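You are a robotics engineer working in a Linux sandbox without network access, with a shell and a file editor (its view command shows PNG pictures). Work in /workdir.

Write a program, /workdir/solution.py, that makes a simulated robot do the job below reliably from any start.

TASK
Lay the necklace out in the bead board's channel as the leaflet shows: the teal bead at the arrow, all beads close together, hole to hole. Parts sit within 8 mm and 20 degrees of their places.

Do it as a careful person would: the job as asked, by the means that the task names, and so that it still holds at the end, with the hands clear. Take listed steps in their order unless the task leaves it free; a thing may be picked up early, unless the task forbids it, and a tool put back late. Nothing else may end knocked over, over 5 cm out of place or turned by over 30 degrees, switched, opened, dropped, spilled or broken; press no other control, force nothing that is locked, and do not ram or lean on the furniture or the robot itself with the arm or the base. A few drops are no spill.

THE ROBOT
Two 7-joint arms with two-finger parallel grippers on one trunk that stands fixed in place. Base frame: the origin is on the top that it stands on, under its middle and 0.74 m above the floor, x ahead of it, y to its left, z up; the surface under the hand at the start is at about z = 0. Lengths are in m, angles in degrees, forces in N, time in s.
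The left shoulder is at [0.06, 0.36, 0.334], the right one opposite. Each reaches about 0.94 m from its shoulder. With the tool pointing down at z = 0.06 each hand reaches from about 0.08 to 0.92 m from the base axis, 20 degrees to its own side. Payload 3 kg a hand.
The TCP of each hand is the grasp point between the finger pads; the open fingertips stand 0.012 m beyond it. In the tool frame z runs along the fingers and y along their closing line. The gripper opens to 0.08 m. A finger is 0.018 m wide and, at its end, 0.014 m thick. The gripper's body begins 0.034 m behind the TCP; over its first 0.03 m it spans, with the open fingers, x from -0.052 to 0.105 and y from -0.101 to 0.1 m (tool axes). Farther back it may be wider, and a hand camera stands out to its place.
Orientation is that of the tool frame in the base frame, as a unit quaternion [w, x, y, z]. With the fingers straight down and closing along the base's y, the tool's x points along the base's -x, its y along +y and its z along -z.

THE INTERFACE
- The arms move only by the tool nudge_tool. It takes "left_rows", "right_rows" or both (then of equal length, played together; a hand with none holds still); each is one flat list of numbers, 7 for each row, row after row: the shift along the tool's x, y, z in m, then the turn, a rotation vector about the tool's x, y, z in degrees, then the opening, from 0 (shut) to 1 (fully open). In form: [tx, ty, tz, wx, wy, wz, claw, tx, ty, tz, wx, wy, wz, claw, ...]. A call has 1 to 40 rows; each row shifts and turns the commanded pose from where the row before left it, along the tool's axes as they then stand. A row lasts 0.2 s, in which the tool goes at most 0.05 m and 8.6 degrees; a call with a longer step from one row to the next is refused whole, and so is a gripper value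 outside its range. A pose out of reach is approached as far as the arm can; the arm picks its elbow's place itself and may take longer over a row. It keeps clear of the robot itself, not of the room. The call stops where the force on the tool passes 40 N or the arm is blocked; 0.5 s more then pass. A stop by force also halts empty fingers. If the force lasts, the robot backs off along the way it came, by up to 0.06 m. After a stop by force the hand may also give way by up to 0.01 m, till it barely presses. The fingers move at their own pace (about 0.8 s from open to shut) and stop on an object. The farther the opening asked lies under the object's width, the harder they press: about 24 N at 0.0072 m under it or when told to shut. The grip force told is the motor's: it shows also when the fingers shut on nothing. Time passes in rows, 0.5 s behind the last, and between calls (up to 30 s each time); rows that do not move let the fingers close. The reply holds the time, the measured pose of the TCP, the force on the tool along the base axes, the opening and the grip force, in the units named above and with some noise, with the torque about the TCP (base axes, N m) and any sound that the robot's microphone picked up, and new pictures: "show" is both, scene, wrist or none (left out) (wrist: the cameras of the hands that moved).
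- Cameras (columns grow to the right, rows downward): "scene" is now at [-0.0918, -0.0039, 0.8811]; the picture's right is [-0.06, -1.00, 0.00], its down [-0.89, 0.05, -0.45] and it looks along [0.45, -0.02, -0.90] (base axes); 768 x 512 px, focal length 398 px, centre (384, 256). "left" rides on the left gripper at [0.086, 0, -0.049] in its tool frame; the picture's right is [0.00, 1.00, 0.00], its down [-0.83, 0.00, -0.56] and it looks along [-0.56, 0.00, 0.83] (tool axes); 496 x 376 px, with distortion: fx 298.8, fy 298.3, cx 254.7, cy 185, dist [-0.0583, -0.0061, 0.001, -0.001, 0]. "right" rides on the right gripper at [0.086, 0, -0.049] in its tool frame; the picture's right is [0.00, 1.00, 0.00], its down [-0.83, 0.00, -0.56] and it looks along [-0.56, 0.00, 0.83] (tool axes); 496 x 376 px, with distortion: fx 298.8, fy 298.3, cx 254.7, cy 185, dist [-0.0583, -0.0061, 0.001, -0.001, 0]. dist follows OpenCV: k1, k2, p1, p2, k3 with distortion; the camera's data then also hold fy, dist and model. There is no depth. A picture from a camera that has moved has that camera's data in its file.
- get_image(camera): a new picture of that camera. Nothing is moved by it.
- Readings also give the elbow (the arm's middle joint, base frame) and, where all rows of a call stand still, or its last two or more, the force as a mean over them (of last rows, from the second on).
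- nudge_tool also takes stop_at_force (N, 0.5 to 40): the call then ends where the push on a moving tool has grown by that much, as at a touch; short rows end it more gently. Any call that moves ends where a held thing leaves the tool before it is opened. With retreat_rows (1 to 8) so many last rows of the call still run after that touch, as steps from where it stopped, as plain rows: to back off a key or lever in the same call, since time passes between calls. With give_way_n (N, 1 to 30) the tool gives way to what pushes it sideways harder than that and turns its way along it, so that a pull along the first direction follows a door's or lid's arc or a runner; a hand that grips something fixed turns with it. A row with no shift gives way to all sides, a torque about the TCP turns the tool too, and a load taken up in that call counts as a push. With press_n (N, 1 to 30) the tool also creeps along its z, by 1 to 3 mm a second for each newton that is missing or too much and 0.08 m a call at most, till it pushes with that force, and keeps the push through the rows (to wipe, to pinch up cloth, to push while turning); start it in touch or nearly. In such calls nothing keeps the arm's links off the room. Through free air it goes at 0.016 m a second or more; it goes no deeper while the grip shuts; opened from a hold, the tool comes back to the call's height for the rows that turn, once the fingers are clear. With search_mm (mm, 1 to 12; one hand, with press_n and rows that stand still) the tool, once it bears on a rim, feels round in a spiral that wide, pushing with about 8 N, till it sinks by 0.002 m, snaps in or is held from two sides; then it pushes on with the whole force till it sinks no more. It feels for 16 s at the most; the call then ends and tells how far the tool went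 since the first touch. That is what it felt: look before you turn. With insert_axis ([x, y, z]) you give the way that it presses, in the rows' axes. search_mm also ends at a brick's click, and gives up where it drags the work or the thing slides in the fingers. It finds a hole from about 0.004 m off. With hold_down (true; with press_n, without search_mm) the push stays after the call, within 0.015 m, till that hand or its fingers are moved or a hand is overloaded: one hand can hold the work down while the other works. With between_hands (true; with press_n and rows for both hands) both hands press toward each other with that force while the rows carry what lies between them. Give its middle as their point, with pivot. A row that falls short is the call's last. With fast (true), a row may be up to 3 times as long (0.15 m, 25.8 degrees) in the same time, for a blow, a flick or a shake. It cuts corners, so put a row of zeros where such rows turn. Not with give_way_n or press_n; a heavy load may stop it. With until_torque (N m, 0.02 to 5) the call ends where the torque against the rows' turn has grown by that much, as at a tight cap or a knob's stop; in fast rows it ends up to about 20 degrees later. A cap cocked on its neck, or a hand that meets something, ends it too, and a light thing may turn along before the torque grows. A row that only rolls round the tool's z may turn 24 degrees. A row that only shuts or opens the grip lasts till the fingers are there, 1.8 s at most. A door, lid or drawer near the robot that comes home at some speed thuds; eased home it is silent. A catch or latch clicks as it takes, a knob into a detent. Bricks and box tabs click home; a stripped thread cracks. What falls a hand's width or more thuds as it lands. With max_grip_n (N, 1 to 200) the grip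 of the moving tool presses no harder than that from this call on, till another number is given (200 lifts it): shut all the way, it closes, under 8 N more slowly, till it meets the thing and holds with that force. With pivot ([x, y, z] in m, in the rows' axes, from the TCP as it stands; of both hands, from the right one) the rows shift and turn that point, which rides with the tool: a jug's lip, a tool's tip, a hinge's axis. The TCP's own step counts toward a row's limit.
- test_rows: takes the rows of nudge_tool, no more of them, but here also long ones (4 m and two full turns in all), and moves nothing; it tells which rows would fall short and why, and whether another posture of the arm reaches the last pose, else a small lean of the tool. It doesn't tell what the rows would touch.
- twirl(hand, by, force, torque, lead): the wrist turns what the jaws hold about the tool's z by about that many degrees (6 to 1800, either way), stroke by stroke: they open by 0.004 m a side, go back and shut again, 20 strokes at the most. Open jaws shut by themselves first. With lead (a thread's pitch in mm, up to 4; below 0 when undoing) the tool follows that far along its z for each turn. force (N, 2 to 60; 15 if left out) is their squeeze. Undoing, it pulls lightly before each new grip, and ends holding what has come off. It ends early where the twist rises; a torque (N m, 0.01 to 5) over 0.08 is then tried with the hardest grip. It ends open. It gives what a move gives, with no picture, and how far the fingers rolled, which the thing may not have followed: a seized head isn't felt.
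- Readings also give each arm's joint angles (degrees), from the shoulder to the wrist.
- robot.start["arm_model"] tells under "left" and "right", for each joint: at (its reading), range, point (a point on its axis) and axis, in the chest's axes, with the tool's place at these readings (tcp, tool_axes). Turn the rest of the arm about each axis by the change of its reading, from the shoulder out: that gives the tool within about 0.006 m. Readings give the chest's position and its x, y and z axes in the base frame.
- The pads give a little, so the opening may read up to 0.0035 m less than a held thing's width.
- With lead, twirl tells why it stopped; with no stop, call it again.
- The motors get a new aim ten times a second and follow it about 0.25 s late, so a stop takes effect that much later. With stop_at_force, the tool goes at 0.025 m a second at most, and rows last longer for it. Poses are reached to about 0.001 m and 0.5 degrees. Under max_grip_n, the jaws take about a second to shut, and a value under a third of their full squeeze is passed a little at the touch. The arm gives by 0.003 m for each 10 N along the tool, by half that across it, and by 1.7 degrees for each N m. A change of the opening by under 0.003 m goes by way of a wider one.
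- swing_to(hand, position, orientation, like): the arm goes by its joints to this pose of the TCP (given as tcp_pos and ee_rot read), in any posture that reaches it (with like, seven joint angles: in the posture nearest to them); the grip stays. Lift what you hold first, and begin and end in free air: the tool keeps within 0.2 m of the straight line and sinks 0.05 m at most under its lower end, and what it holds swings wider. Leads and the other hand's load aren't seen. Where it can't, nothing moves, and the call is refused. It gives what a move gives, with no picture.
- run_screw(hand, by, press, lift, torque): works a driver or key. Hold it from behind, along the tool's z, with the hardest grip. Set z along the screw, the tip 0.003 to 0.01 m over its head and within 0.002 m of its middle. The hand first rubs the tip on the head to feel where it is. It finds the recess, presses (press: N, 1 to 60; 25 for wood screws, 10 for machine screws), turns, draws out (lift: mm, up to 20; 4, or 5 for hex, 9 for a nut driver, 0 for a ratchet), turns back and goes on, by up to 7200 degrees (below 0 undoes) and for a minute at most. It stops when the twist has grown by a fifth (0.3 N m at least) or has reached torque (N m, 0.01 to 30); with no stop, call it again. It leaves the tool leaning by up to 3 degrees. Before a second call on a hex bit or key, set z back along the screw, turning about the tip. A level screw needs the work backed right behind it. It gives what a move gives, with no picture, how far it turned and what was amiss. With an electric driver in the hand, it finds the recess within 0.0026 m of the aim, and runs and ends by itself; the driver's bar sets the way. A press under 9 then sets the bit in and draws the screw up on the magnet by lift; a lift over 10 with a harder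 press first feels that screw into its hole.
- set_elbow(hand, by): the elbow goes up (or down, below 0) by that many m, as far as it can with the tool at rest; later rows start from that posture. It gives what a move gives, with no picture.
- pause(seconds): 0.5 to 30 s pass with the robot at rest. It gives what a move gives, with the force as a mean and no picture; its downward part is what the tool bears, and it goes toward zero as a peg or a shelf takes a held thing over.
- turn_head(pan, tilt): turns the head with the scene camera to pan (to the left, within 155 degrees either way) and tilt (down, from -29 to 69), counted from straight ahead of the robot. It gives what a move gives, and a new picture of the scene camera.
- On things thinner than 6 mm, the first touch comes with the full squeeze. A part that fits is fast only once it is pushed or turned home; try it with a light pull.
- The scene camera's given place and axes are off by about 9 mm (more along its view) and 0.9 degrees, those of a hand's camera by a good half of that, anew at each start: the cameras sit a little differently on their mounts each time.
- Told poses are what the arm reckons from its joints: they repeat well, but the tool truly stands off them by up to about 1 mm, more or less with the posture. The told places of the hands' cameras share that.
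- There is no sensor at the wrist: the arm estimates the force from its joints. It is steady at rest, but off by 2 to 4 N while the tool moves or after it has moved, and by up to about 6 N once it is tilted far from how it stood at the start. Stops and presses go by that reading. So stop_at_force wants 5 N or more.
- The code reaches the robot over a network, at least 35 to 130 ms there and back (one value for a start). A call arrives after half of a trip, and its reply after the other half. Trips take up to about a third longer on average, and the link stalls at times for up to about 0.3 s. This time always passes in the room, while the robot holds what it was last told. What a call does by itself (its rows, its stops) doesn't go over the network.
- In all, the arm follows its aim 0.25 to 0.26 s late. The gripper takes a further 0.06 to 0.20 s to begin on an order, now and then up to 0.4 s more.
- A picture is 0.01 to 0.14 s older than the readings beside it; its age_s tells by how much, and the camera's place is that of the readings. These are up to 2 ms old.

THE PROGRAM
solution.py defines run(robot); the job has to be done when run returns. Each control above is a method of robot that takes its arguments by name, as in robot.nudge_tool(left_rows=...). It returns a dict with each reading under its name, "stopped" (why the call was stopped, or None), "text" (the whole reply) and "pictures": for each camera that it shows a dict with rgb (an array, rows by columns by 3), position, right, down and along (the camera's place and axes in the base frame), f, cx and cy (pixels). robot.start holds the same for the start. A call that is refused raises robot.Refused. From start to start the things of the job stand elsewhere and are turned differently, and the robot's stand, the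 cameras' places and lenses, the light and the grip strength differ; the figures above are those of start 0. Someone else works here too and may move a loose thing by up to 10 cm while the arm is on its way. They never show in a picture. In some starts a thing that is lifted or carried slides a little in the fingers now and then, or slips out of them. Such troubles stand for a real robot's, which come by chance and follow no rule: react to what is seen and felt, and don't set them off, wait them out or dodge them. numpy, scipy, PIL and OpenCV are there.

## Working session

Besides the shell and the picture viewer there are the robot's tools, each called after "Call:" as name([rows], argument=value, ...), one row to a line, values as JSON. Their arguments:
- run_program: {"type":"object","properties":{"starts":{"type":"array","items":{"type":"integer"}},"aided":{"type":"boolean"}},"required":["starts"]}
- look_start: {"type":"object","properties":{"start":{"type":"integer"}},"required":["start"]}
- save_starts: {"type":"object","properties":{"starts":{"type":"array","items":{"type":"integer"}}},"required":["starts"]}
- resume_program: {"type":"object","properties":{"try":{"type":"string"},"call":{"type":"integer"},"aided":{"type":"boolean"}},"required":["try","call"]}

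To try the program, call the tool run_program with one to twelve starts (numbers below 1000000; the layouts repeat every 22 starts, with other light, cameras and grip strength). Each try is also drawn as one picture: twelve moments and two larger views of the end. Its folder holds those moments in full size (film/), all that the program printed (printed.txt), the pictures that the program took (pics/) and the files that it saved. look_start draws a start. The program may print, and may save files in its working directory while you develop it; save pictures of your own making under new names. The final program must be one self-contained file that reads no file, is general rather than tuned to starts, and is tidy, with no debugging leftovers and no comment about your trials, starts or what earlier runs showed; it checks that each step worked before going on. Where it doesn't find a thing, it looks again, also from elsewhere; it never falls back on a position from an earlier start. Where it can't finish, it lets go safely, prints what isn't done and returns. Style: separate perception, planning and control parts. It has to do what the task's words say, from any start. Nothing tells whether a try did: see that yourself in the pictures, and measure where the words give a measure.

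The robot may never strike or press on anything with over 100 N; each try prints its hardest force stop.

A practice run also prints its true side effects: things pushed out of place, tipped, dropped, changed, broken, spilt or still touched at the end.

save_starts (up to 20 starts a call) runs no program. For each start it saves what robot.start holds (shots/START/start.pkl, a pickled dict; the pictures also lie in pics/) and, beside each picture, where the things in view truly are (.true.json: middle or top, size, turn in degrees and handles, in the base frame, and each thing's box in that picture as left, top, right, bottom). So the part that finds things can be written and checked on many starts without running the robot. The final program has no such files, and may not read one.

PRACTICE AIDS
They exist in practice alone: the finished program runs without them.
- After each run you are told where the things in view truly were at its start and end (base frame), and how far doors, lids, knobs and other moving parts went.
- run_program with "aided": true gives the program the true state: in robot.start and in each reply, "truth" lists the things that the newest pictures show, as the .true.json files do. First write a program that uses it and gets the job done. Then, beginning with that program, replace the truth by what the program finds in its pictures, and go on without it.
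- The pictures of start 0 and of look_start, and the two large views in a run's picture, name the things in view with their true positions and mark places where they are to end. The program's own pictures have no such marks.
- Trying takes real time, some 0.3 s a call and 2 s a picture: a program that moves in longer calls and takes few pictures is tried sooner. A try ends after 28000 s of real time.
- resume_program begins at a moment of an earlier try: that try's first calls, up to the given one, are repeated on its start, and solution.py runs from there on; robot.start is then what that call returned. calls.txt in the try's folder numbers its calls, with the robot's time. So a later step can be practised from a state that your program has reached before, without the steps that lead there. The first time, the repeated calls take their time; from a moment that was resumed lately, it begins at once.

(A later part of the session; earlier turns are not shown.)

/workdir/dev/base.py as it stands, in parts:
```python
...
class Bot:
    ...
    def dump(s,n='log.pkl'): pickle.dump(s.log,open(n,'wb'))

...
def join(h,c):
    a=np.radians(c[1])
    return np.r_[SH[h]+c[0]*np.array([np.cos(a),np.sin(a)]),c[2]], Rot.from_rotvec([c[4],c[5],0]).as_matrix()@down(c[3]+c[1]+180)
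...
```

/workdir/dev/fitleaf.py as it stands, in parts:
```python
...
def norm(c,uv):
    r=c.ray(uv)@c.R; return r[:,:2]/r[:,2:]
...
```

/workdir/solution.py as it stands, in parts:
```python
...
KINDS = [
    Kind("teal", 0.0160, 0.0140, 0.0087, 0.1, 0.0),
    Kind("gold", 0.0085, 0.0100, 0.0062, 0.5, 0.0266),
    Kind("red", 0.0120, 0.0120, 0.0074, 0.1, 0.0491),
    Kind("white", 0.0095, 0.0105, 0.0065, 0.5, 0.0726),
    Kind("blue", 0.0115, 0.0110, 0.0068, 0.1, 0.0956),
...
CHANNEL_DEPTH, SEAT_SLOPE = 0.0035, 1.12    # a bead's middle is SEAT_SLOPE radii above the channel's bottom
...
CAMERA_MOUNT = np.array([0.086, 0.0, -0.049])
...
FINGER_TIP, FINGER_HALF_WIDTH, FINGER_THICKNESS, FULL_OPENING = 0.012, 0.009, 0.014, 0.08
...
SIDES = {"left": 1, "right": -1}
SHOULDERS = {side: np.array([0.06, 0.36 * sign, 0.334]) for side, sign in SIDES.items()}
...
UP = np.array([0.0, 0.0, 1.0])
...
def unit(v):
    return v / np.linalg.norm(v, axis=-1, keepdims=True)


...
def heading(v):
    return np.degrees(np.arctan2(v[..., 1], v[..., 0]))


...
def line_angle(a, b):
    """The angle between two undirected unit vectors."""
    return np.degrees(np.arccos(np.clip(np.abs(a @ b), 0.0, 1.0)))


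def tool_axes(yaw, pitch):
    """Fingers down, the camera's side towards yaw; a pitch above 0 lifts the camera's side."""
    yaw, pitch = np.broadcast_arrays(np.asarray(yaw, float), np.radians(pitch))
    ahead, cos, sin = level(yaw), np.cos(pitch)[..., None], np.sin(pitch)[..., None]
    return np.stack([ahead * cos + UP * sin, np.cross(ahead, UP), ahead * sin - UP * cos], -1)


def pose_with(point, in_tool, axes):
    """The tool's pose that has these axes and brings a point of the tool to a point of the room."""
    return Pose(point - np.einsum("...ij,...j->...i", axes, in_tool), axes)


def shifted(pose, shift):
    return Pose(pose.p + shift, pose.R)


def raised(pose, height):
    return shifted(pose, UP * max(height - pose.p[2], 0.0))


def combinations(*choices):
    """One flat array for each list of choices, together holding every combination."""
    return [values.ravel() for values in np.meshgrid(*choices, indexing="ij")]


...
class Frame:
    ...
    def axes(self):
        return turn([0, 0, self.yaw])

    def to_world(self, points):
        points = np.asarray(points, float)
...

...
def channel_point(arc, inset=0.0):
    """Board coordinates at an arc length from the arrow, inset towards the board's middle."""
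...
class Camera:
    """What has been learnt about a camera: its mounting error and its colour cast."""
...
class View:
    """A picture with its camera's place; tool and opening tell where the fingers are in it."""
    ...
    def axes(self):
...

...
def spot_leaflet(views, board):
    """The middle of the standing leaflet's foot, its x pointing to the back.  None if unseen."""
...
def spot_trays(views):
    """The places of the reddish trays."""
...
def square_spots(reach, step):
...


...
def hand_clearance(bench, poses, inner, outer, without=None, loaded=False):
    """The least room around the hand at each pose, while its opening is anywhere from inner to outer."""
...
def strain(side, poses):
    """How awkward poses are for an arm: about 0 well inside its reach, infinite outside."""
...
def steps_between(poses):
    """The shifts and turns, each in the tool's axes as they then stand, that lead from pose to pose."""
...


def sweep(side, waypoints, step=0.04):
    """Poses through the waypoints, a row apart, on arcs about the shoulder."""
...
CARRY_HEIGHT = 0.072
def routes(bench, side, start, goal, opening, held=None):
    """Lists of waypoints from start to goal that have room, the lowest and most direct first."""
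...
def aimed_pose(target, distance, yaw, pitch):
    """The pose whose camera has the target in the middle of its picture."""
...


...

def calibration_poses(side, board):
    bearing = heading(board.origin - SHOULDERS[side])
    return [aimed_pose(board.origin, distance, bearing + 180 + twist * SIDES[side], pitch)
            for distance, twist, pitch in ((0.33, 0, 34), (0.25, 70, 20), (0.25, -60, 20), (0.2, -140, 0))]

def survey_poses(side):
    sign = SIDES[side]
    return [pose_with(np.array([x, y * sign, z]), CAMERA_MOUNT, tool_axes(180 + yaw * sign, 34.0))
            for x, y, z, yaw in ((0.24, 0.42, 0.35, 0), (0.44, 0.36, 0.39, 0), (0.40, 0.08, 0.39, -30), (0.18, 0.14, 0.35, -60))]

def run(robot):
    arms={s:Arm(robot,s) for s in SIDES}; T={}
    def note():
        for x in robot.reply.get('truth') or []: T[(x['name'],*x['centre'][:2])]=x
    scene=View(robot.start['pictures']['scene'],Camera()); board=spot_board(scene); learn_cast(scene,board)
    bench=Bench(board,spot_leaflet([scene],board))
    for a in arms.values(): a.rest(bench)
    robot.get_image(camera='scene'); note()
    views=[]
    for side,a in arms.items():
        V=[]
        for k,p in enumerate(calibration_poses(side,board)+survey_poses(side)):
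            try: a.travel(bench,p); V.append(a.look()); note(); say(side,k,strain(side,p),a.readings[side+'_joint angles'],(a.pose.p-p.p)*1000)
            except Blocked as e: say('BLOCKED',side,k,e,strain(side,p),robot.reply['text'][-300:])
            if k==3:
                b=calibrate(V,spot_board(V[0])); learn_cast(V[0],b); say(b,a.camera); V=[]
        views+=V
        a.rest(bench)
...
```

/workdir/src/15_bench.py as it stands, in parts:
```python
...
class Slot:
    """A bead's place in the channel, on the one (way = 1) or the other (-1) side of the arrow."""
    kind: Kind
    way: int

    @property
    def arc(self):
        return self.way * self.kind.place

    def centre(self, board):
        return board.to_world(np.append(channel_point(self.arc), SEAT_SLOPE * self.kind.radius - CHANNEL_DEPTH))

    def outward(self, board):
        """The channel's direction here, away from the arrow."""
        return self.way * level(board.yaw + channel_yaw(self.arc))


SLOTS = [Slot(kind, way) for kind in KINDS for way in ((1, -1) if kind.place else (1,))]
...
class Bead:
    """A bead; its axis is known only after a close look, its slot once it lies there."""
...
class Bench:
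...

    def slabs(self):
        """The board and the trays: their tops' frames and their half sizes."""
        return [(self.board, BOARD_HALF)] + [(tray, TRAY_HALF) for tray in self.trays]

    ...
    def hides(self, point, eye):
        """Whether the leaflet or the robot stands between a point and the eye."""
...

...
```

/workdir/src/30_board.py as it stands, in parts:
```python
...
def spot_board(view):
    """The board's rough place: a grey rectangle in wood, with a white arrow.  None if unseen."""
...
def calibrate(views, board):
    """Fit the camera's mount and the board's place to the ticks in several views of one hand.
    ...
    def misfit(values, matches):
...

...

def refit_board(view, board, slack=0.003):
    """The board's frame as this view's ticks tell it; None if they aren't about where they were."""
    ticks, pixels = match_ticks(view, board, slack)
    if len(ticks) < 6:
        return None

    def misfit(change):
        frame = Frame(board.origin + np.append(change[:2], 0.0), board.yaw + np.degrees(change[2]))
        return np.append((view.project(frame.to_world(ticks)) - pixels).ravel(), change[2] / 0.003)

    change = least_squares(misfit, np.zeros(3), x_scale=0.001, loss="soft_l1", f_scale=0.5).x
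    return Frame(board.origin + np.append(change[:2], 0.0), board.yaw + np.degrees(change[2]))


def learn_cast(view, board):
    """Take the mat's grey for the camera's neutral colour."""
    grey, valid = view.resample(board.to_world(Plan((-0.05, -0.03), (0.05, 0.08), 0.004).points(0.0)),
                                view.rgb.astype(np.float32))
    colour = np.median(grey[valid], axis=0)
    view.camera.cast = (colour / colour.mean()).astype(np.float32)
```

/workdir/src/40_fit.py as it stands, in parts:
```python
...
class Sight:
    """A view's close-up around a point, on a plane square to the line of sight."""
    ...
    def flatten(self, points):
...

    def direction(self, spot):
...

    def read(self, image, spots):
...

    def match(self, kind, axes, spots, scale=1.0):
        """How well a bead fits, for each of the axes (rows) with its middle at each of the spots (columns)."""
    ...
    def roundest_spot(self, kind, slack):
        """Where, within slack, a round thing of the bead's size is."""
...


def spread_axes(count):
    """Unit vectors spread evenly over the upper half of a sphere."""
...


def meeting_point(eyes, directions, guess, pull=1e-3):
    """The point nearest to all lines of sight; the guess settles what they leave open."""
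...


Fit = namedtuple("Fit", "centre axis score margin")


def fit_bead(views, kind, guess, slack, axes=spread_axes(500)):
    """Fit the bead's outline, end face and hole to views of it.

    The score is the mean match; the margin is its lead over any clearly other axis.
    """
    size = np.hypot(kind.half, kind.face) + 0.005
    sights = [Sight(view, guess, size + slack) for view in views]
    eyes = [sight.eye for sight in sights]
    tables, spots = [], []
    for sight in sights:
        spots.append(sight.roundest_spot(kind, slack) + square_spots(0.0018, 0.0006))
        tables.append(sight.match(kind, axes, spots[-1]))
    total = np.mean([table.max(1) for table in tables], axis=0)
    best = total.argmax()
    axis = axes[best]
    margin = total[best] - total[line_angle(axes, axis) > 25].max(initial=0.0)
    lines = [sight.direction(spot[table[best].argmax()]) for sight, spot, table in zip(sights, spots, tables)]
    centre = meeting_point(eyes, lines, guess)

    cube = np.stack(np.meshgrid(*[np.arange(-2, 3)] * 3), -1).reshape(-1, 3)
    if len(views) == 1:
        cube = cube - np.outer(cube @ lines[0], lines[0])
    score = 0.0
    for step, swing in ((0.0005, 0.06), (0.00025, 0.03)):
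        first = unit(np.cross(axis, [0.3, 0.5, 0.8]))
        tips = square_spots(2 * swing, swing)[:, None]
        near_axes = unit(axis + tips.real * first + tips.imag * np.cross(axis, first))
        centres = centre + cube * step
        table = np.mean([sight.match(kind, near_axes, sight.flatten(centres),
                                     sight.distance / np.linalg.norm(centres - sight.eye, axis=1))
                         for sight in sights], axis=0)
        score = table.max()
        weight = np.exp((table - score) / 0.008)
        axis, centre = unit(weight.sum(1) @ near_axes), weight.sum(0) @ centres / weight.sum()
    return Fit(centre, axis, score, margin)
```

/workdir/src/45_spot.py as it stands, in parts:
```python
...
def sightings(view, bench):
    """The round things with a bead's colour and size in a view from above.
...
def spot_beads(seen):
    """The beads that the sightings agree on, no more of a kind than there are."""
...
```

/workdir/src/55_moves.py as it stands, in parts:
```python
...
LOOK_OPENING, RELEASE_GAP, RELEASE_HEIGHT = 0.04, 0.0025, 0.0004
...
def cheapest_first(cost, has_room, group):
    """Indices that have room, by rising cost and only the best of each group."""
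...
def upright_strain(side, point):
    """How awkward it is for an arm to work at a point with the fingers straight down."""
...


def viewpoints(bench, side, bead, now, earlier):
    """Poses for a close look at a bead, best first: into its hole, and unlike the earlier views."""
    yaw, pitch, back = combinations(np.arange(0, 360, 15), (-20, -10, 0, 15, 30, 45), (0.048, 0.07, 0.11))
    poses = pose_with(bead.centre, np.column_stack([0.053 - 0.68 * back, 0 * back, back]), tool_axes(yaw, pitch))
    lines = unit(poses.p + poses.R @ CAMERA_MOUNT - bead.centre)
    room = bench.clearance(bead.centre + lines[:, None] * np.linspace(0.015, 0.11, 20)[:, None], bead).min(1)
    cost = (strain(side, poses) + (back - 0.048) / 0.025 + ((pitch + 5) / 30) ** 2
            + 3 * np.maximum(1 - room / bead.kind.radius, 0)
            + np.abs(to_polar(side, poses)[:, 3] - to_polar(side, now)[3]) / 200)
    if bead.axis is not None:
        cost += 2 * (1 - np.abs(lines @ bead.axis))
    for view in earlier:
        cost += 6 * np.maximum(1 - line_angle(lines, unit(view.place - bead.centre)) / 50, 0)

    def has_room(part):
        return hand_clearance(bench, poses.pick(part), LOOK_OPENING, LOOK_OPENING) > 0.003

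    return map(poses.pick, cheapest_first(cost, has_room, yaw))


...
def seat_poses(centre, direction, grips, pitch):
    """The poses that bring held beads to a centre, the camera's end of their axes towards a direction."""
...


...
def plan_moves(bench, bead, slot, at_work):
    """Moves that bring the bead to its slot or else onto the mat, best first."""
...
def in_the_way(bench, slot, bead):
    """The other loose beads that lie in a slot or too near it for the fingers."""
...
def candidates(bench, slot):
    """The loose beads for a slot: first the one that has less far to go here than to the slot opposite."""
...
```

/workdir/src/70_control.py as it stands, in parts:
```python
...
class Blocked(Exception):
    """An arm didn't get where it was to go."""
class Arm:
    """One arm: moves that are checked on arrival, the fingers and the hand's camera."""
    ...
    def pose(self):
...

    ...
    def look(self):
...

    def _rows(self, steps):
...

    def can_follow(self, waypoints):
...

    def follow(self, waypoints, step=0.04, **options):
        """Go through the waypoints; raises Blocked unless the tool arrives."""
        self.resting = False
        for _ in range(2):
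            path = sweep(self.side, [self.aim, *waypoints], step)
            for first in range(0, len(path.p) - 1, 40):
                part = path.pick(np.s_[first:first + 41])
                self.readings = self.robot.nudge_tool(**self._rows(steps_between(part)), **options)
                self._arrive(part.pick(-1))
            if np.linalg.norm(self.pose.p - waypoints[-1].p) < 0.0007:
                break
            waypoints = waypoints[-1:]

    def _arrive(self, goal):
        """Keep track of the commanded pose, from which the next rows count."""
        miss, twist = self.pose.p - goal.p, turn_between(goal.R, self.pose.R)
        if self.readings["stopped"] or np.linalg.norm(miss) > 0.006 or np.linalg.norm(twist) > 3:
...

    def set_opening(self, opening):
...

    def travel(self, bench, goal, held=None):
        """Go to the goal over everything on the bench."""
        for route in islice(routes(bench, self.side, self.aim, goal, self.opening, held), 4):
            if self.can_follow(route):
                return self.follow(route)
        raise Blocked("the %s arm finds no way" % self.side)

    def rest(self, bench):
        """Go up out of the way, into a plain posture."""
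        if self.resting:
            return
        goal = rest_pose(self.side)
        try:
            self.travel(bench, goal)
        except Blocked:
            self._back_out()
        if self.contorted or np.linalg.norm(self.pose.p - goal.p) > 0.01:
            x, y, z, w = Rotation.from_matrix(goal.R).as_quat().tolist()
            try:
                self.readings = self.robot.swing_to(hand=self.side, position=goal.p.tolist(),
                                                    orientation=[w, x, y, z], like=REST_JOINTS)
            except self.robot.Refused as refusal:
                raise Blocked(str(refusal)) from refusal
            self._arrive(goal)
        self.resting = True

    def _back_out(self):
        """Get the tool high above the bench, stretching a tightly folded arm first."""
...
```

```bash
cd /workdir; python - <<'EOF'
p='src/40_fit.py'; s=open(p).read()
old=s[s.index('Fit = namedtuple'):]
new='''Fit = namedtuple("Fit", "centre axis score margin")


def fit_bead(views, kind, guess, slack, axes=spread_axes(500)):
    """Fit the bead's outline, end face and hole to views of it; a single view leaves it at the guess's height.

    The score is the match in the worst view; the margin is the lead over any clearly other axis.
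    """
    size = np.hypot(kind.half, kind.face) + 0.005
    sights = [Sight(view, guess, size + slack) for view in views]
    eyes = [sight.eye for sight in sights]
    tables, spots = [], []
    for sight in sights:
        spots.append(sight.roundest_spot(kind, slack) + square_spots(0.0018, 0.0006))
        tables.append(sight.match(kind, axes, spots[-1]))
    total = np.mean([table.max(1) for table in tables], axis=0)
    best = total.argmax()
    axis = axes[best]
    margin = total[best] - total[line_angle(axes, axis) > 25].max(initial=0.0)
    lines = [sight.direction(spot[table[best].argmax()]) for sight, spot, table in zip(sights, spots, tables)]
    centre = meeting_point(eyes, lines, guess)

    cube = np.column_stack(combinations(*[np.arange(-2, 3)] * 3))
    if len(views) == 1:
        cube = cube - np.outer(cube @ lines[0], lines[0])
    score = 0.0
    for step, swing in ((0.0005, 0.06), (0.00025, 0.03)):
        first = unit(np.cross(axis, [0.3, 0.5, 0.8]))
        tips = square_spots(2 * swing, swing)[:, None]
        near_axes = unit(axis + tips.real * first + tips.imag * np.cross(axis, first))
        centres = centre + cube * step
        tables = np.array([sight.match(kind, near_axes, sight.flatten(centres),
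                                       sight.distance / np.linalg.norm(centres - sight.eye, axis=1))
                           for sight in sights])
        table = tables.mean(0)
        score = tables.reshape(len(views), -1)[:, table.argmax()].min()
        weight = np.exp((table - table.max()) / 0.008)
        axis, centre = unit(weight.sum(1) @ near_axes), weight.sum(0) @ centres / weight.sum()
    if len(views) == 1 and lines[0][2] < -0.4:
        centre = centre + lines[0] * (guess[2] - centre[2]) / lines[0][2]
    return Fit(centre, axis, score, margin)
'''
s=s.replace(old,new); open(p,'w').write(s)

p='src/15_bench.py'; s=open(p).read()
s=s.replace('''    def centre(self, board):
        return board.to_world(np.append(channel_point(self.arc), SEAT_SLOPE * self.kind.radius - CHANNEL_DEPTH))
''','''    @property
    def name(self):
        return "the %s bead%s" % (self.kind.name, "" if not self.arc else " on the right" if self.way > 0 else " on the left")

    def centre(self, board):
        return board.to_world(np.append(channel_point(self.arc), SEAT_SLOPE * self.kind.radius - CHANNEL_DEPTH))
''')
s=s.replace('''    def slabs(self):''','''    def bead_in(self, slot):
        return next((bead for bead in self.beads if bead.slot == slot), None)

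    def slabs(self):''')
open(p,'w').write(s)

p='src/30_board.py'; s=open(p).read()
s=s.replace('''def refit_board(view, board, slack=0.003):''','''def refit_board(view, board, slack=0.003, least=6):''').replace("    if len(ticks) < 6:\n        return None\n\n    def misfit(change)","    if len(ticks) < least:\n        return None\n\n    def misfit(change)")
s=s.replace('''def learn_cast''','''def find_board(views, board):
    """The board's frame in views from above, wherever it now is; None if unseen."""
    for search in (False, True):
        for view in views:
            rough = spot_board(view) if search else board
            found = rough and refit_board(view, rough, 0.03 if search else 0.003, 25)
            if found:
                return found
    return None


def learn_cast''')
open(p,'w').write(s)

p='src/55_moves.py'; s=open(p).read()
s=s.replace('''def viewpoints(''','''def calibration_poses(side, board):
    """Views of the board from several heights and sides."""
    bearing = heading(board.origin - SHOULDERS[side])
    return [aimed_pose(board.origin, distance, bearing + 180 + twist * SIDES[side], pitch)
            for distance, twist, pitch in ((0.33, 0, 34), (0.25, 70, 20), (0.15, 0, 0), (0.25, -60, 20), (0.2, -140, 0))]


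def survey_poses(side):
    """Views straight down that cover this arm's half of the bench."""
    sign = SIDES[side]
    return [pose_with(np.array([x, y * sign, z]), CAMERA_MOUNT, tool_axes(180 + yaw * sign, 34.0)) for x, y, z, yaw in
            ((0.24, 0.42, 0.35, 0), (0.44, 0.36, 0.39, 0), (0.40, 0.08, 0.39, -30), (0.18, 0.14, 0.35, -60))]


def overview_poses(bench, side, target, distance=0.27):
    """Poses, best first, that show a point of the bench and what lies around it."""
    yaw, pitch = combinations(np.arange(0, 360, 15), (0, 17, 34))
    poses = aimed_pose(target, distance, yaw, pitch)
    hidden = [bench.hides(target, eye) for eye in poses.p + poses.R @ CAMERA_MOUNT]

    def has_room(part):
        return hand_clearance(bench, poses.pick(part), FULL_OPENING, FULL_OPENING) > 0.005

    return map(poses.pick, cheapest_first(np.where(hidden, np.inf, strain(side, poses) - pitch / 25), has_room, yaw // 45))


def viewpoints(''')
s+='''

def seat(bench, slot):
    """Where a slot's bead is to go: its place, or a little farther out where its inner neighbour needs that."""
    centre = slot.centre(bench.board)
    inner = KINDS[max(KINDS.index(slot.kind) - 1, 0)]
    neighbour = bench.bead_in(Slot(inner, slot.way if inner.place else 1))
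    if neighbour is None or not slot.arc:
        return centre
    along = slot.way * neighbour.slot.way * neighbour.slot.outward(bench.board)
    crowding = (neighbour.centre - neighbour.slot.centre(bench.board)) @ along
    return centre + slot.outward(bench.board) * np.clip(crowding - 0.0003, 0.0, 0.003)


def is_seated(bench, slot, bead, lenient=False):
    """Whether a bead lies in the slot, well within what the job allows."""
    place = np.linalg.norm(bead.centre - slot.centre(bench.board))
    aim = np.linalg.norm(bead.centre - seat(bench, slot))
    angle = line_angle(bead.axis, slot.outward(bench.board))
    return place < 0.006 and angle < 17 if lenient else place < 0.005 and aim < 0.003 and angle < 12
'''
open(p,'w').write(s)

p='src/70_control.py'; s=open(p).read()
s=s.replace('''    def follow(self, waypoints, step=0.04, **options):
        """Go through the waypoints; raises Blocked unless the tool arrives."""
        self.resting = False
        for _ in range(2):
            path = sweep(self.side, [self.aim, *waypoints], step)
            for first in range(0, len(path.p) - 1, 40):
                part = path.pick(np.s_[first:first + 41])
                self.readings = self.robot.nudge_tool(**self._rows(steps_between(part)), **options)
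                self._arrive(part.pick(-1))
            if np.linalg.norm(self.pose.p - waypoints[-1].p) < 0.0007:
                break
            waypoints = waypoints[-1:]
''','''    def follow(self, waypoints, step=0.04, **options):
        """Go through the waypoints; raises Blocked unless the tool arrives."""
        self.resting = False
        path = sweep(self.side, [self.aim, *waypoints], step)
        for first in range(0, len(path.p) - 1, 40):
            part = path.pick(np.s_[first:first + 41])
            self.readings = self.robot.nudge_tool(**self._rows(steps_between(part)), **options)
            self._arrive(part.pick(-1))

    def creep(self, waypoints):
        """Go slowly through the waypoints, stopping at a touch."""
        self.follow(waypoints, 0.004, stop_at_force=14)

    def lift(self, height):
        self.follow([shifted(self.aim, UP * height)], 0.012)
''')
s=s.replace('''    def travel(self, bench, goal, held=None):
        """Go to the goal over everything on the bench."""
        for route in islice(routes(bench, self.side, self.aim, goal, self.opening, held), 4):
            if self.can_follow(route):
                return self.follow(route)
        raise Blocked("the %s arm finds no way" % self.side)
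''','''    def travel(self, bench, goal, opening=None, held=None):
        """Go to the goal over everything on the bench, setting the fingers meanwhile.  False if there is no way."""
        widest = max(self.opening, opening or 0.0)
        for route in islice(routes(bench, self.side, self.aim, goal, widest, held), 3):
            if self.can_follow(route):
                self.claw = min(opening / FULL_OPENING, 1.0) if opening else self.claw
                self.follow(route)
                return True
        return False

    def look_from(self, bench, poses, opening=None, held=None):
        """A view from the first of the poses that can be reached, or None."""
        return next((self.look() for pose in islice(poses, 4) if self.travel(bench, pose, opening, held)), None)
''')
s=s.replace('''        try:
            self.travel(bench, goal)
        except Blocked:
            self._back_out()
''','''        if not self.travel(bench, goal):
            self._back_out()
''')
s=s.replace('''    @property
    def contorted''','''    @property
    def holding(self):
        return self.claw == 0 and self.opening > 0.008

    @property
    def contorted''')
open(p,'w').write(s)
EOF
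cat > src/80_job.py <<'EOF'


# =============================================================================
# The job
# =============================================================================

HOVER, PAD_GIVE, SLIDE = 0.04, 0.0013, 0.003
LEAST_SCORE, SURE_MARGIN = 0.45, 0.04


class Lost(Exception):
    """A thing isn't where it was thought to be."""


class Job:
    def __init__(self, robot):
        self.robot = robot
        self.arms = {side: Arm(robot, side) for side in SIDES}
        self.arm = self.arms["left"]
        self.bench = None

    def use(self, side):
        """Put this side's arm to work, with the other one out of its way."""
        for arm in self.arms.values():
            if arm.side != side or arm.contorted:
                arm.rest(self.bench)
        self.arm = self.arms[side]
        return self.arm

    # ---- Getting to know the bench ------------------------------------------

    def prepare(self):
        scene = View(self.robot.start["pictures"]["scene"], Camera())
        board = spot_board(scene)
        learn_cast(scene, board)
        self.bench = Bench(board, spot_leaflet([scene], board))
        for side in SIDES:
            arm = self.use(side)
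            poses = calibration_poses(side, self.bench.board)
            views = [view for pose in poses if (view := arm.look_from(self.bench, [pose], FULL_OPENING))]
            self.bench.board = calibrate(views, spot_board(views[0]))
            learn_cast(views[0], self.bench.board)
            say("calibrated", side, self.bench.board, arm.camera)
        self.survey()

    def survey(self):
        """Find the board, the trays, the leaflet and the beads anew."""
        bench, views = self.bench, []
        for side in sorted(SIDES, key=lambda side: side != self.arm.side):
            arm = self.use(side)
            views += [view for pose in survey_poses(side) if (view := arm.look_from(bench, [pose], FULL_OPENING))]
        board = find_board(views, bench.board) or bench.board
        placed = [bead for bead in bench.beads if bead.slot and np.linalg.norm(bead.slot.centre(board) - bead.centre) < 0.006]
        bench.board, bench.trays = board, spot_trays(views)
        bench.leaflet = spot_leaflet(views, board) or bench.leaflet
        seen = [found for view in views for found in sightings(view, bench)]
        bench.beads = reconcile(placed, spot_beads(seen))
        for side in SIDES:
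            for x, y in zip(*combinations((0.02, 0.22, 0.42), SIDES[side] * np.array([0.05, 0.25, 0.48]))):
                if len(bench.beads) < len(SLOTS):
                    view = self.use(side).look_from(bench, overview_poses(bench, side, np.array([x, y, 0.02])), FULL_OPENING)
                    seen += sightings(view, bench) if view else []
                    bench.beads = reconcile(placed, spot_beads(seen))
        say("survey", len(bench.beads), len(placed), bench.board, bench.leaflet)

    def inspect(self, bead, slot, views=()):
        """Look at a bead from close by until its place and its axis are sure."""
        views = list(views)
        sides = sorted(SIDES, key=lambda side: upright_strain(side, bead.centre) + 0.4 * (side != self.arm.side)
                       + 0.5 * upright_strain(side, slot.centre(self.bench.board)))
        while len(views) < 4:
            views.append(self.look_closely(bead, sides, views))
            fit = fit_bead(views, bead.kind, bead.centre, 0.009)
            note("inspect", bead, fit, views)
            if fit.score < LEAST_SCORE:
                raise Lost("a %s bead isn't where it was" % bead.kind.name)
            bead.centre, bead.axis = fit.centre, fit.axis
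            if len(views) > 1 and fit.margin > SURE_MARGIN:
                break

    def look_closely(self, bead, sides, earlier):
        for side in sides:
            if next(viewpoints(self.bench, side, bead, self.arms[side].aim, earlier), None):
                arm = self.use(side)
                view = arm.look_from(self.bench, viewpoints(self.bench, side, bead, arm.aim, earlier), LOOK_OPENING)
                if view:
                    return view
        raise Blocked("no hand gets a look at a %s bead" % bead.kind.name)

    # ---- Moving one bead ------------------------------------------------------

    def choose_move(self, bead, slot):
        """The best move that the arm can make from end to end."""
        for move in plan_moves(self.bench, bead, slot, self.arm.side):
            arm = self.use(move.side)
            there = next(routes(self.bench, move.side, arm.aim, shifted(move.grasp, UP * HOVER), move.opening), None)
            onward = next(routes(self.bench, move.side, shifted(move.grasp, UP * HOVER),
                                 shifted(move.release, UP * HOVER), move.grip.width, bead), None)
            if there and onward and arm.can_follow([*there, move.grasp, *onward, move.release]):
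                return move
            say("  refused", move.side, bool(there), bool(onward), self.robot.reply["text"][:200])
        raise Blocked("no hand can take a %s bead" % bead.kind.name)

    def pick(self, bead, move):
        arm = self.arm
        view = arm.look_from(self.bench, [shifted(move.grasp, UP * HOVER)], move.opening)
        if not view:
            raise Blocked("the %s arm finds no way to a %s bead" % (arm.side, bead.kind.name))
        fit = fit_bead([view], bead.kind, bead.centre, 0.005)
        note("hover", bead, fit, [view])
        if fit.score < LEAST_SCORE or np.linalg.norm(fit.centre - bead.centre) > 0.004:
            raise Lost("a %s bead has moved" % bead.kind.name)
        arm.creep([shifted(move.grasp, (fit.centre - bead.centre) / 2)])
        arm.set_opening(0.0)
        say("  shut", arm.opening + PAD_GIVE - move.grip.width, (arm.pose.p - move.grasp.p) * 1000)
        if abs(arm.opening + PAD_GIVE - move.grip.width) > 0.004:
            arm.set_opening(move.opening)
            raise Lost("the fingers missed a %s bead" % bead.kind.name)
        arm.lift(HOVER)

    def put(self, bead, move):
        arm, bench, slot = self.arm, self.bench, move.slot
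        view = arm.look_from(bench, [shifted(move.release, UP * HOVER)], held=bead)
        if not view:
            raise Blocked("the %s arm finds no way to the board" % arm.side)
        board = refit_board(view, bench.board)
        say("  board", board and (board.origin - bench.board.origin) * 1000, board and board.yaw - bench.board.yaw)
        bench.board = board or bench.board
        held = Bead(bead.kind, arm.pose.p + arm.pose.R @ move.grip.hold, arm.pose.R @ move.grip.axis)
        note("held", held, fit_bead([view], bead.kind, held.centre, 0.008), [view])
        if slot:
            outward = slot.outward(bench.board)
            pitch = np.degrees(np.arcsin(move.release.R[2, 0]))
            release = seat_poses(seat(bench, slot), outward * np.sign(outward @ move.release.R[:, 0]), move.grip, pitch)
            slide = outward * SLIDE * bool(slot.arc)
            arm.creep([shifted(release, slide + UP * 0.025), shifted(release, slide + UP * 0.001), release])
        else:
            arm.creep([move.release])
        say("  down", arm.readings[arm.side + "_force"])
        bead.centre, bead.axis = arm.pose.p + arm.pose.R @ move.grip.hold - UP * RELEASE_HEIGHT, arm.pose.R @ move.grip.axis
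        arm.set_opening(arm.opening + PAD_GIVE + 2 * RELEASE_GAP)
        arm.lift(HOVER)

    def check(self, bead, slot, view, lenient=False):
        """Count the bead as placed if it is seen to lie in its slot."""
        fit = fit_bead([view], bead.kind, slot.centre(self.bench.board), 0.006)
        note("check", bead, fit, [view], slot, self.bench)
        bead.slot = None
        if fit.score > LEAST_SCORE and is_seated(self.bench, slot, fit, lenient):
            bead.centre, bead.axis = fit.centre, fit.axis
        else:
            self.inspect(bead, slot, [view])
        bead.slot = slot if is_seated(self.bench, slot, bead, lenient) else None

    # ---- The necklace -----------------------------------------------------------

    def fill(self, slot):
        """Bring a bead into the slot, trying again after any mishap."""
        for attempt in range(10):
            try:
                if self.bench.bead_in(slot) or not candidates(self.bench, slot):
                    return
                self.advance(slot, attempt > 3)
            except (Blocked, Lost) as trouble:
                say("TROUBLE", slot.name, repr(trouble))
                self.let_go()
                self.survey()

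    def advance(self, slot, lenient):
        """Make one move towards filling the slot."""
        bead = candidates(self.bench, slot)[0]
        bead = [*in_the_way(self.bench, slot, bead), bead][0]
        self.inspect(bead, slot)
        if bead.kind is slot.kind and is_seated(self.bench, slot, bead, lenient):
            bead.slot = slot
            return
        move = self.choose_move(bead, slot)
        note_move(slot, move)
        self.pick(bead, move)
        self.put(bead, move)
        if move.slot:
            self.check(bead, slot, self.arm.look(), lenient)

    def let_go(self):
        """Open the hand and take it up from whatever it is near."""
        arm = self.arm
        if arm.claw == 0:
            arm.set_opening(arm.opening + PAD_GIVE + 2 * RELEASE_GAP)
        arm.follow([raised(arm.aim, CARRY_HEIGHT)], 0.012)

    def review(self):
        for slot in sorted(SLOTS, key=lambda slot: slot.arc):
            bead = self.bench.bead_in(slot)
            if bead:
                sides = sorted(SIDES, key=lambda side: upright_strain(side, bead.centre) + 2 * (side != self.arm.side))
                view = self.look_closely(bead, sides, [])
                note("review", bead, fit_bead([view], bead.kind, bead.centre, 0.006), [view], slot, self.bench)


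def reconcile(placed, spotted):
    """The beads on the bench: those spotted, with what is known of the placed ones.

    A placed bead that wasn't spotted counts as long as none of its kind turned up elsewhere.
    """
    def same(first, second):
        return np.linalg.norm((first.centre - second.centre)[:2]) < 0.006

    beads = [bead for bead in spotted if not any(same(bead, other) for other in placed)]
    for bead in sorted(placed, key=lambda bead: not any(same(bead, other) for other in spotted)):
        if sum(other.kind is bead.kind for other in beads) < sum(slot.kind is bead.kind for slot in SLOTS):
            beads.append(bead)
    return beads


def run(robot):
    job = Job(robot)
    job.prepare()
    for slot in SLOTS:
        job.fill(slot)
    job.review()
    for arm in job.arms.values():
        arm.rest(job.bench)
    missing = [slot.name for slot in SLOTS if not job.bench.bead_in(slot)]
    print("Not in place: " + ", ".join(missing) if missing else "The necklace is laid out.")
EOF
cat > dev/shim.py <<'EOF'


# ---- development shim: logs every call
import pickle as _pickle, time as _time, builtins as _b, traceback as _tb
class _Logger:
    def __init__(s, robot):
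        s._r = robot; s.start = robot.start; s.Refused = robot.Refused; s.f = open('calls.pkl', 'wb'); s.n = 0; s.t = 0; s.pics = 0; s.truth = []
        s._put('start', {}, robot.start)
    def _put(s, name, kw, r):
        if isinstance(r, dict):
            r = dict(r); s.t = r.get('time', s.t); s.truth = r.get('truth') or s.truth
            r['pictures'] = {k: dict(p, rgb=cv2.imencode('.jpg', np.asarray(p['rgb']), [1, 97])[1]) for k, p in (r.get('pictures') or {}).items()}
        _pickle.dump((name, kw, r), s.f); s.f.flush()
    def __getattr__(s, name):
        def call(**kw):
            s.n += 1
            try: r = getattr(s._r, name)(**kw)
            except s._r.Refused as e:
                s._put(name, kw, 'REFUSED ' + str(e)); say('REFUSED', name, e); raise
            s._put(name, kw, r); s.reply = r
            if r.get('stopped'): say('STOPPED', r['stopped'])
            return r
        return call
_LOG = open('log.txt', 'w'); _NOTES = open('notes.pkl', 'wb')
def say(*a):
    with np.printoptions(precision=4, suppress=True):
        _b.print('[%d %.0f]' % (_R.n, _R.t), *a, file=_LOG, flush=True)
_look = Arm.look
def _tagged(self):
    v = _look(self); v.call = _R.n; v.side = self.side; return v
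Arm.look = _tagged
def note(what, bead, fit, views, slot=None, bench=None):
    T = [t for t in _R.truth if bead.kind.name in t['name']]
    t = min(T, key=lambda t: np.linalg.norm(t['centre'] - fit.centre), default=None)
    if t is not None and np.linalg.norm(t['centre'] - fit.centre) > 0.03: t = None
    f = lambda v: '(%.1f %.1f %.1f)' % tuple(v * 1000)
    s = '  %s %s %s n%d sc %.2f m %.2f d%s' % (what, bead.kind.name, views[-1].side[0], len(views), fit.score, fit.margin, f(fit.centre - bead.centre))
    if bead.axis is not None: s += ' da %.0f' % line_angle(fit.axis, bead.axis)
    s += ' el %.0f' % np.degrees(np.arcsin(abs(fit.axis[2])))
    if t: s += ' | err%s yaw %.0f' % (f(fit.centre - t['centre']), (heading(fit.axis) - t['yaw'] + 90) % 180 - 90)
    if slot:
        o = slot.outward(bench.board); d = fit.centre - slot.centre(bench.board)
        s += ' | along %.1f across %.1f angle %.0f' % (d @ o * 1000, np.cross(o, d)[2] * 1000, line_angle(fit.axis, o))
    say(s)
    _pickle.dump(dict(what=what, kind=bead.kind.name, centre=bead.centre, axis=bead.axis, fit=tuple(fit), truth=t, call=_R.n,
                      views=[(v.call, v.side, v.camera.mount, v.camera.cast) for v in views],
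                      slot=slot and (slot.way, slot.centre(bench.board), slot.outward(bench.board))), _NOTES); _NOTES.flush()
def note_move(slot, m):
    p = lambda P: round(np.degrees(np.arcsin(P.R[2, 0])))
    say('MOVE', slot.name, '' if m.slot else 'VIA MAT', '%s g%d r%d k%d a%.0f d%.0f' % (m.side[0], p(m.grasp), p(m.release), round(np.degrees(np.arcsin(abs(m.grip.axis[1])))), m.grip.hold[0] * 1e3, (FINGER_TIP - m.grip.hold[2]) * 1e3), m.grasp.p)
_survey = Job.survey
def _survey_blind(self):
    if 'truth' in _R.start and not getattr(self, '_blind', 0):
        self._blind = 1; _R.turn_head(pan=150, tilt=-25)
    _survey(self)
Job.survey = _survey_blind
_inner = run
def run(robot):
    global _R
    _R = _Logger(robot)
    try: _inner(_R)
    except Exception:
        say(_tb.format_exc()); raise
EOF
cat src/*.py dev/shim.py > solution.py; python -c "import ast;ast.parse(open('solution.py').read())"
```

```text
(no output)
```

Call:
run_program(starts=[1,16], aided=true)

```text
start 1: the program ran to its end; ended at 1535 s after 996 calls; force stops 0; side effects: none; picture: runs/015_start1/film.png
truly, at the start (base frame, m): bead board middle [0.278, 0.079, 0.01], turned -86.0 degrees; large teal barrel bead middle [0.257, 0.289, 0.027], turned -106.0 degrees; gold melon bead middle [0.32, 0.317, 0.019], turned -90.0 degrees; gold melon bead middle [0.32, 0.261, 0.019], turned -90.0 degrees; red barrel bead middle [0.27, 0.39, 0.023], turned -176.0 degrees; red barrel bead middle [0.173, -0.276, 0.022], turned 75.0 degrees; white melon bead middle [0.437, -0.023, 0.011], turned 6.0 degrees; white melon bead middle [0.238, -0.213, 0.02], turned 90.0 degrees; blue barrel bead middle [0.433, -0.278, 0.011], turned 152.0 degrees; blue barrel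 bead middle [0.32, 0.373, 0.021], turned -90.0 degrees; orange faceted bead middle [0.37, 0.275, 0.019], turned -90.0 degrees; orange faceted bead middle [0.354, 0.481, 0.01], turned -179.0 degrees; green barrel bead middle [0.422, 0.438, 0.009], turned -89.0 degrees; green barrel bead middle [0.19, -0.207, 0.02], turned 46.0 degrees; purple faceted bead middle [0.217, -0.31, 0.018], turned -103.0 degrees; purple faceted bead middle [0.209, 0.373, 0.009], turned -6.0 degrees
truly, at the end (base frame, m): bead board middle [0.278, 0.079, 0.01], turned -86.0 degrees; large teal barrel bead middle [0.206, 0.073, 0.032], turned -86.0 degrees; gold melon bead middle [0.213, 0.047, 0.027], turned -69.0 degrees; gold melon bead middle [0.208, 0.099, 0.028], turned 76.0 degrees; red barrel bead middle [0.216, 0.119, 0.03], turned -116.0 degrees; red barrel bead middle [0.224, 0.027, 0.03], turned -52.0 degrees; white melon bead middle [0.23, 0.138, 0.028], turned -134.0 degrees; white melon bead middle [0.241, 0.011, 0.028], turned -35.0 degrees; blue barrel bead middle [0.261, 0.001, 0.029], turned -23.0 degrees; blue barrel bead middle [0.248, 0.152, 0.029], turned 31.0 degrees; orange faceted bead middle [0.269, 0.161, 0.028], turned 15.0 degrees; green barrel bead middle [0.293, 0.165, 0.027], turned -176.0 degrees; green barrel bead middle [0.304, -0.005, 0.027], turned 4.0 degrees; purple faceted bead middle [0.324, -0.003, 0.026], turned 4.0 degrees; purple faceted bead middle [0.315, 0.166, 0.026], turned 4.0 degrees; black barrel bead middle [0.343, -0.002, 0.026], turned -174.0 degrees
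Not in place: the orange bead on the right

start 16: the program ran to its end; ended at 1443 s after 957 calls; force stops 0; side effects: none; picture: runs/015_start16/film.png
truly, at the start (base frame, m): bead board middle [0.282, -0.005, 0.01], turned -92.0 degrees; large teal barrel bead middle [0.132, 0.145, 0.014], turned 151.0 degrees; gold melon bead middle [0.32, 0.217, 0.019], turned -90.0 degrees; gold melon bead middle [0.32, 0.161, 0.019], turned -90.0 degrees; red barrel bead middle [0.27, 0.245, 0.022], turned -90.0 degrees; red barrel bead middle [0.215, -0.455, 0.012], turned 171.0 degrees; white melon bead middle [0.37, -0.215, 0.02], turned -90.0 degrees; white melon bead middle [0.32, -0.257, 0.02], turned -90.0 degrees; blue barrel bead middle [0.37, -0.355, 0.021], turned -90.0 degrees; blue barrel bead middle [0.32, 0.273, 0.021], turned -90.0 degrees; orange faceted bead middle [0.431, 0.114, 0.01], turned 20.0 degrees; orange faceted bead middle [0.32, 0.352, 0.02], turned -161.0 degrees; green barrel bead middle [0.474, 0.312, 0.01], turned 101.0 degrees; green barrel bead middle [0.182, -0.196, 0.01], turned -134.0 degrees; purple faceted bead middle [0.463, -0.317, 0.009], turned -109.0 degrees; purple faceted bead middle [0.161, 0.244, 0.009], turned -100.0 degrees
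truly, at the end (base frame, m): bead board middle [0.282, -0.005, 0.01], turned -92.0 degrees; large teal barrel bead middle [0.21, -0.005, 0.032], turned 92.0 degrees; gold melon bead middle [0.214, -0.03, 0.027], turned -75.0 degrees; gold melon bead middle [0.215, 0.022, 0.027], turned 71.0 degrees; red barrel bead middle [0.224, 0.041, 0.03], turned 59.0 degrees; red barrel bead middle [0.222, -0.05, 0.03], turned -60.0 degrees; white melon bead middle [0.24, 0.059, 0.028], turned -143.0 degrees; white melon bead middle [0.238, -0.069, 0.028], turned 140.0 degrees; blue barrel bead middle [0.256, -0.081, 0.029], turned 150.0 degrees; blue barrel bead middle [0.259, 0.071, 0.029], turned 26.0 degrees; orange faceted bead middle [0.281, 0.078, 0.028], turned -172.0 degrees; orange faceted bead middle [0.278, -0.089, 0.028], turned -9.0 degrees; green barrel bead middle [0.302, 0.079, 0.027], turned -2.0 degrees; green barrel bead middle [0.298, -0.091, 0.027], turned 178.0 degrees; purple faceted bead middle [0.318, -0.091, 0.026], turned -2.0 degrees; purple faceted bead middle [0.322, 0.079, 0.026], turned -2.0 degrees
Not in place: the pink bead on the left
```

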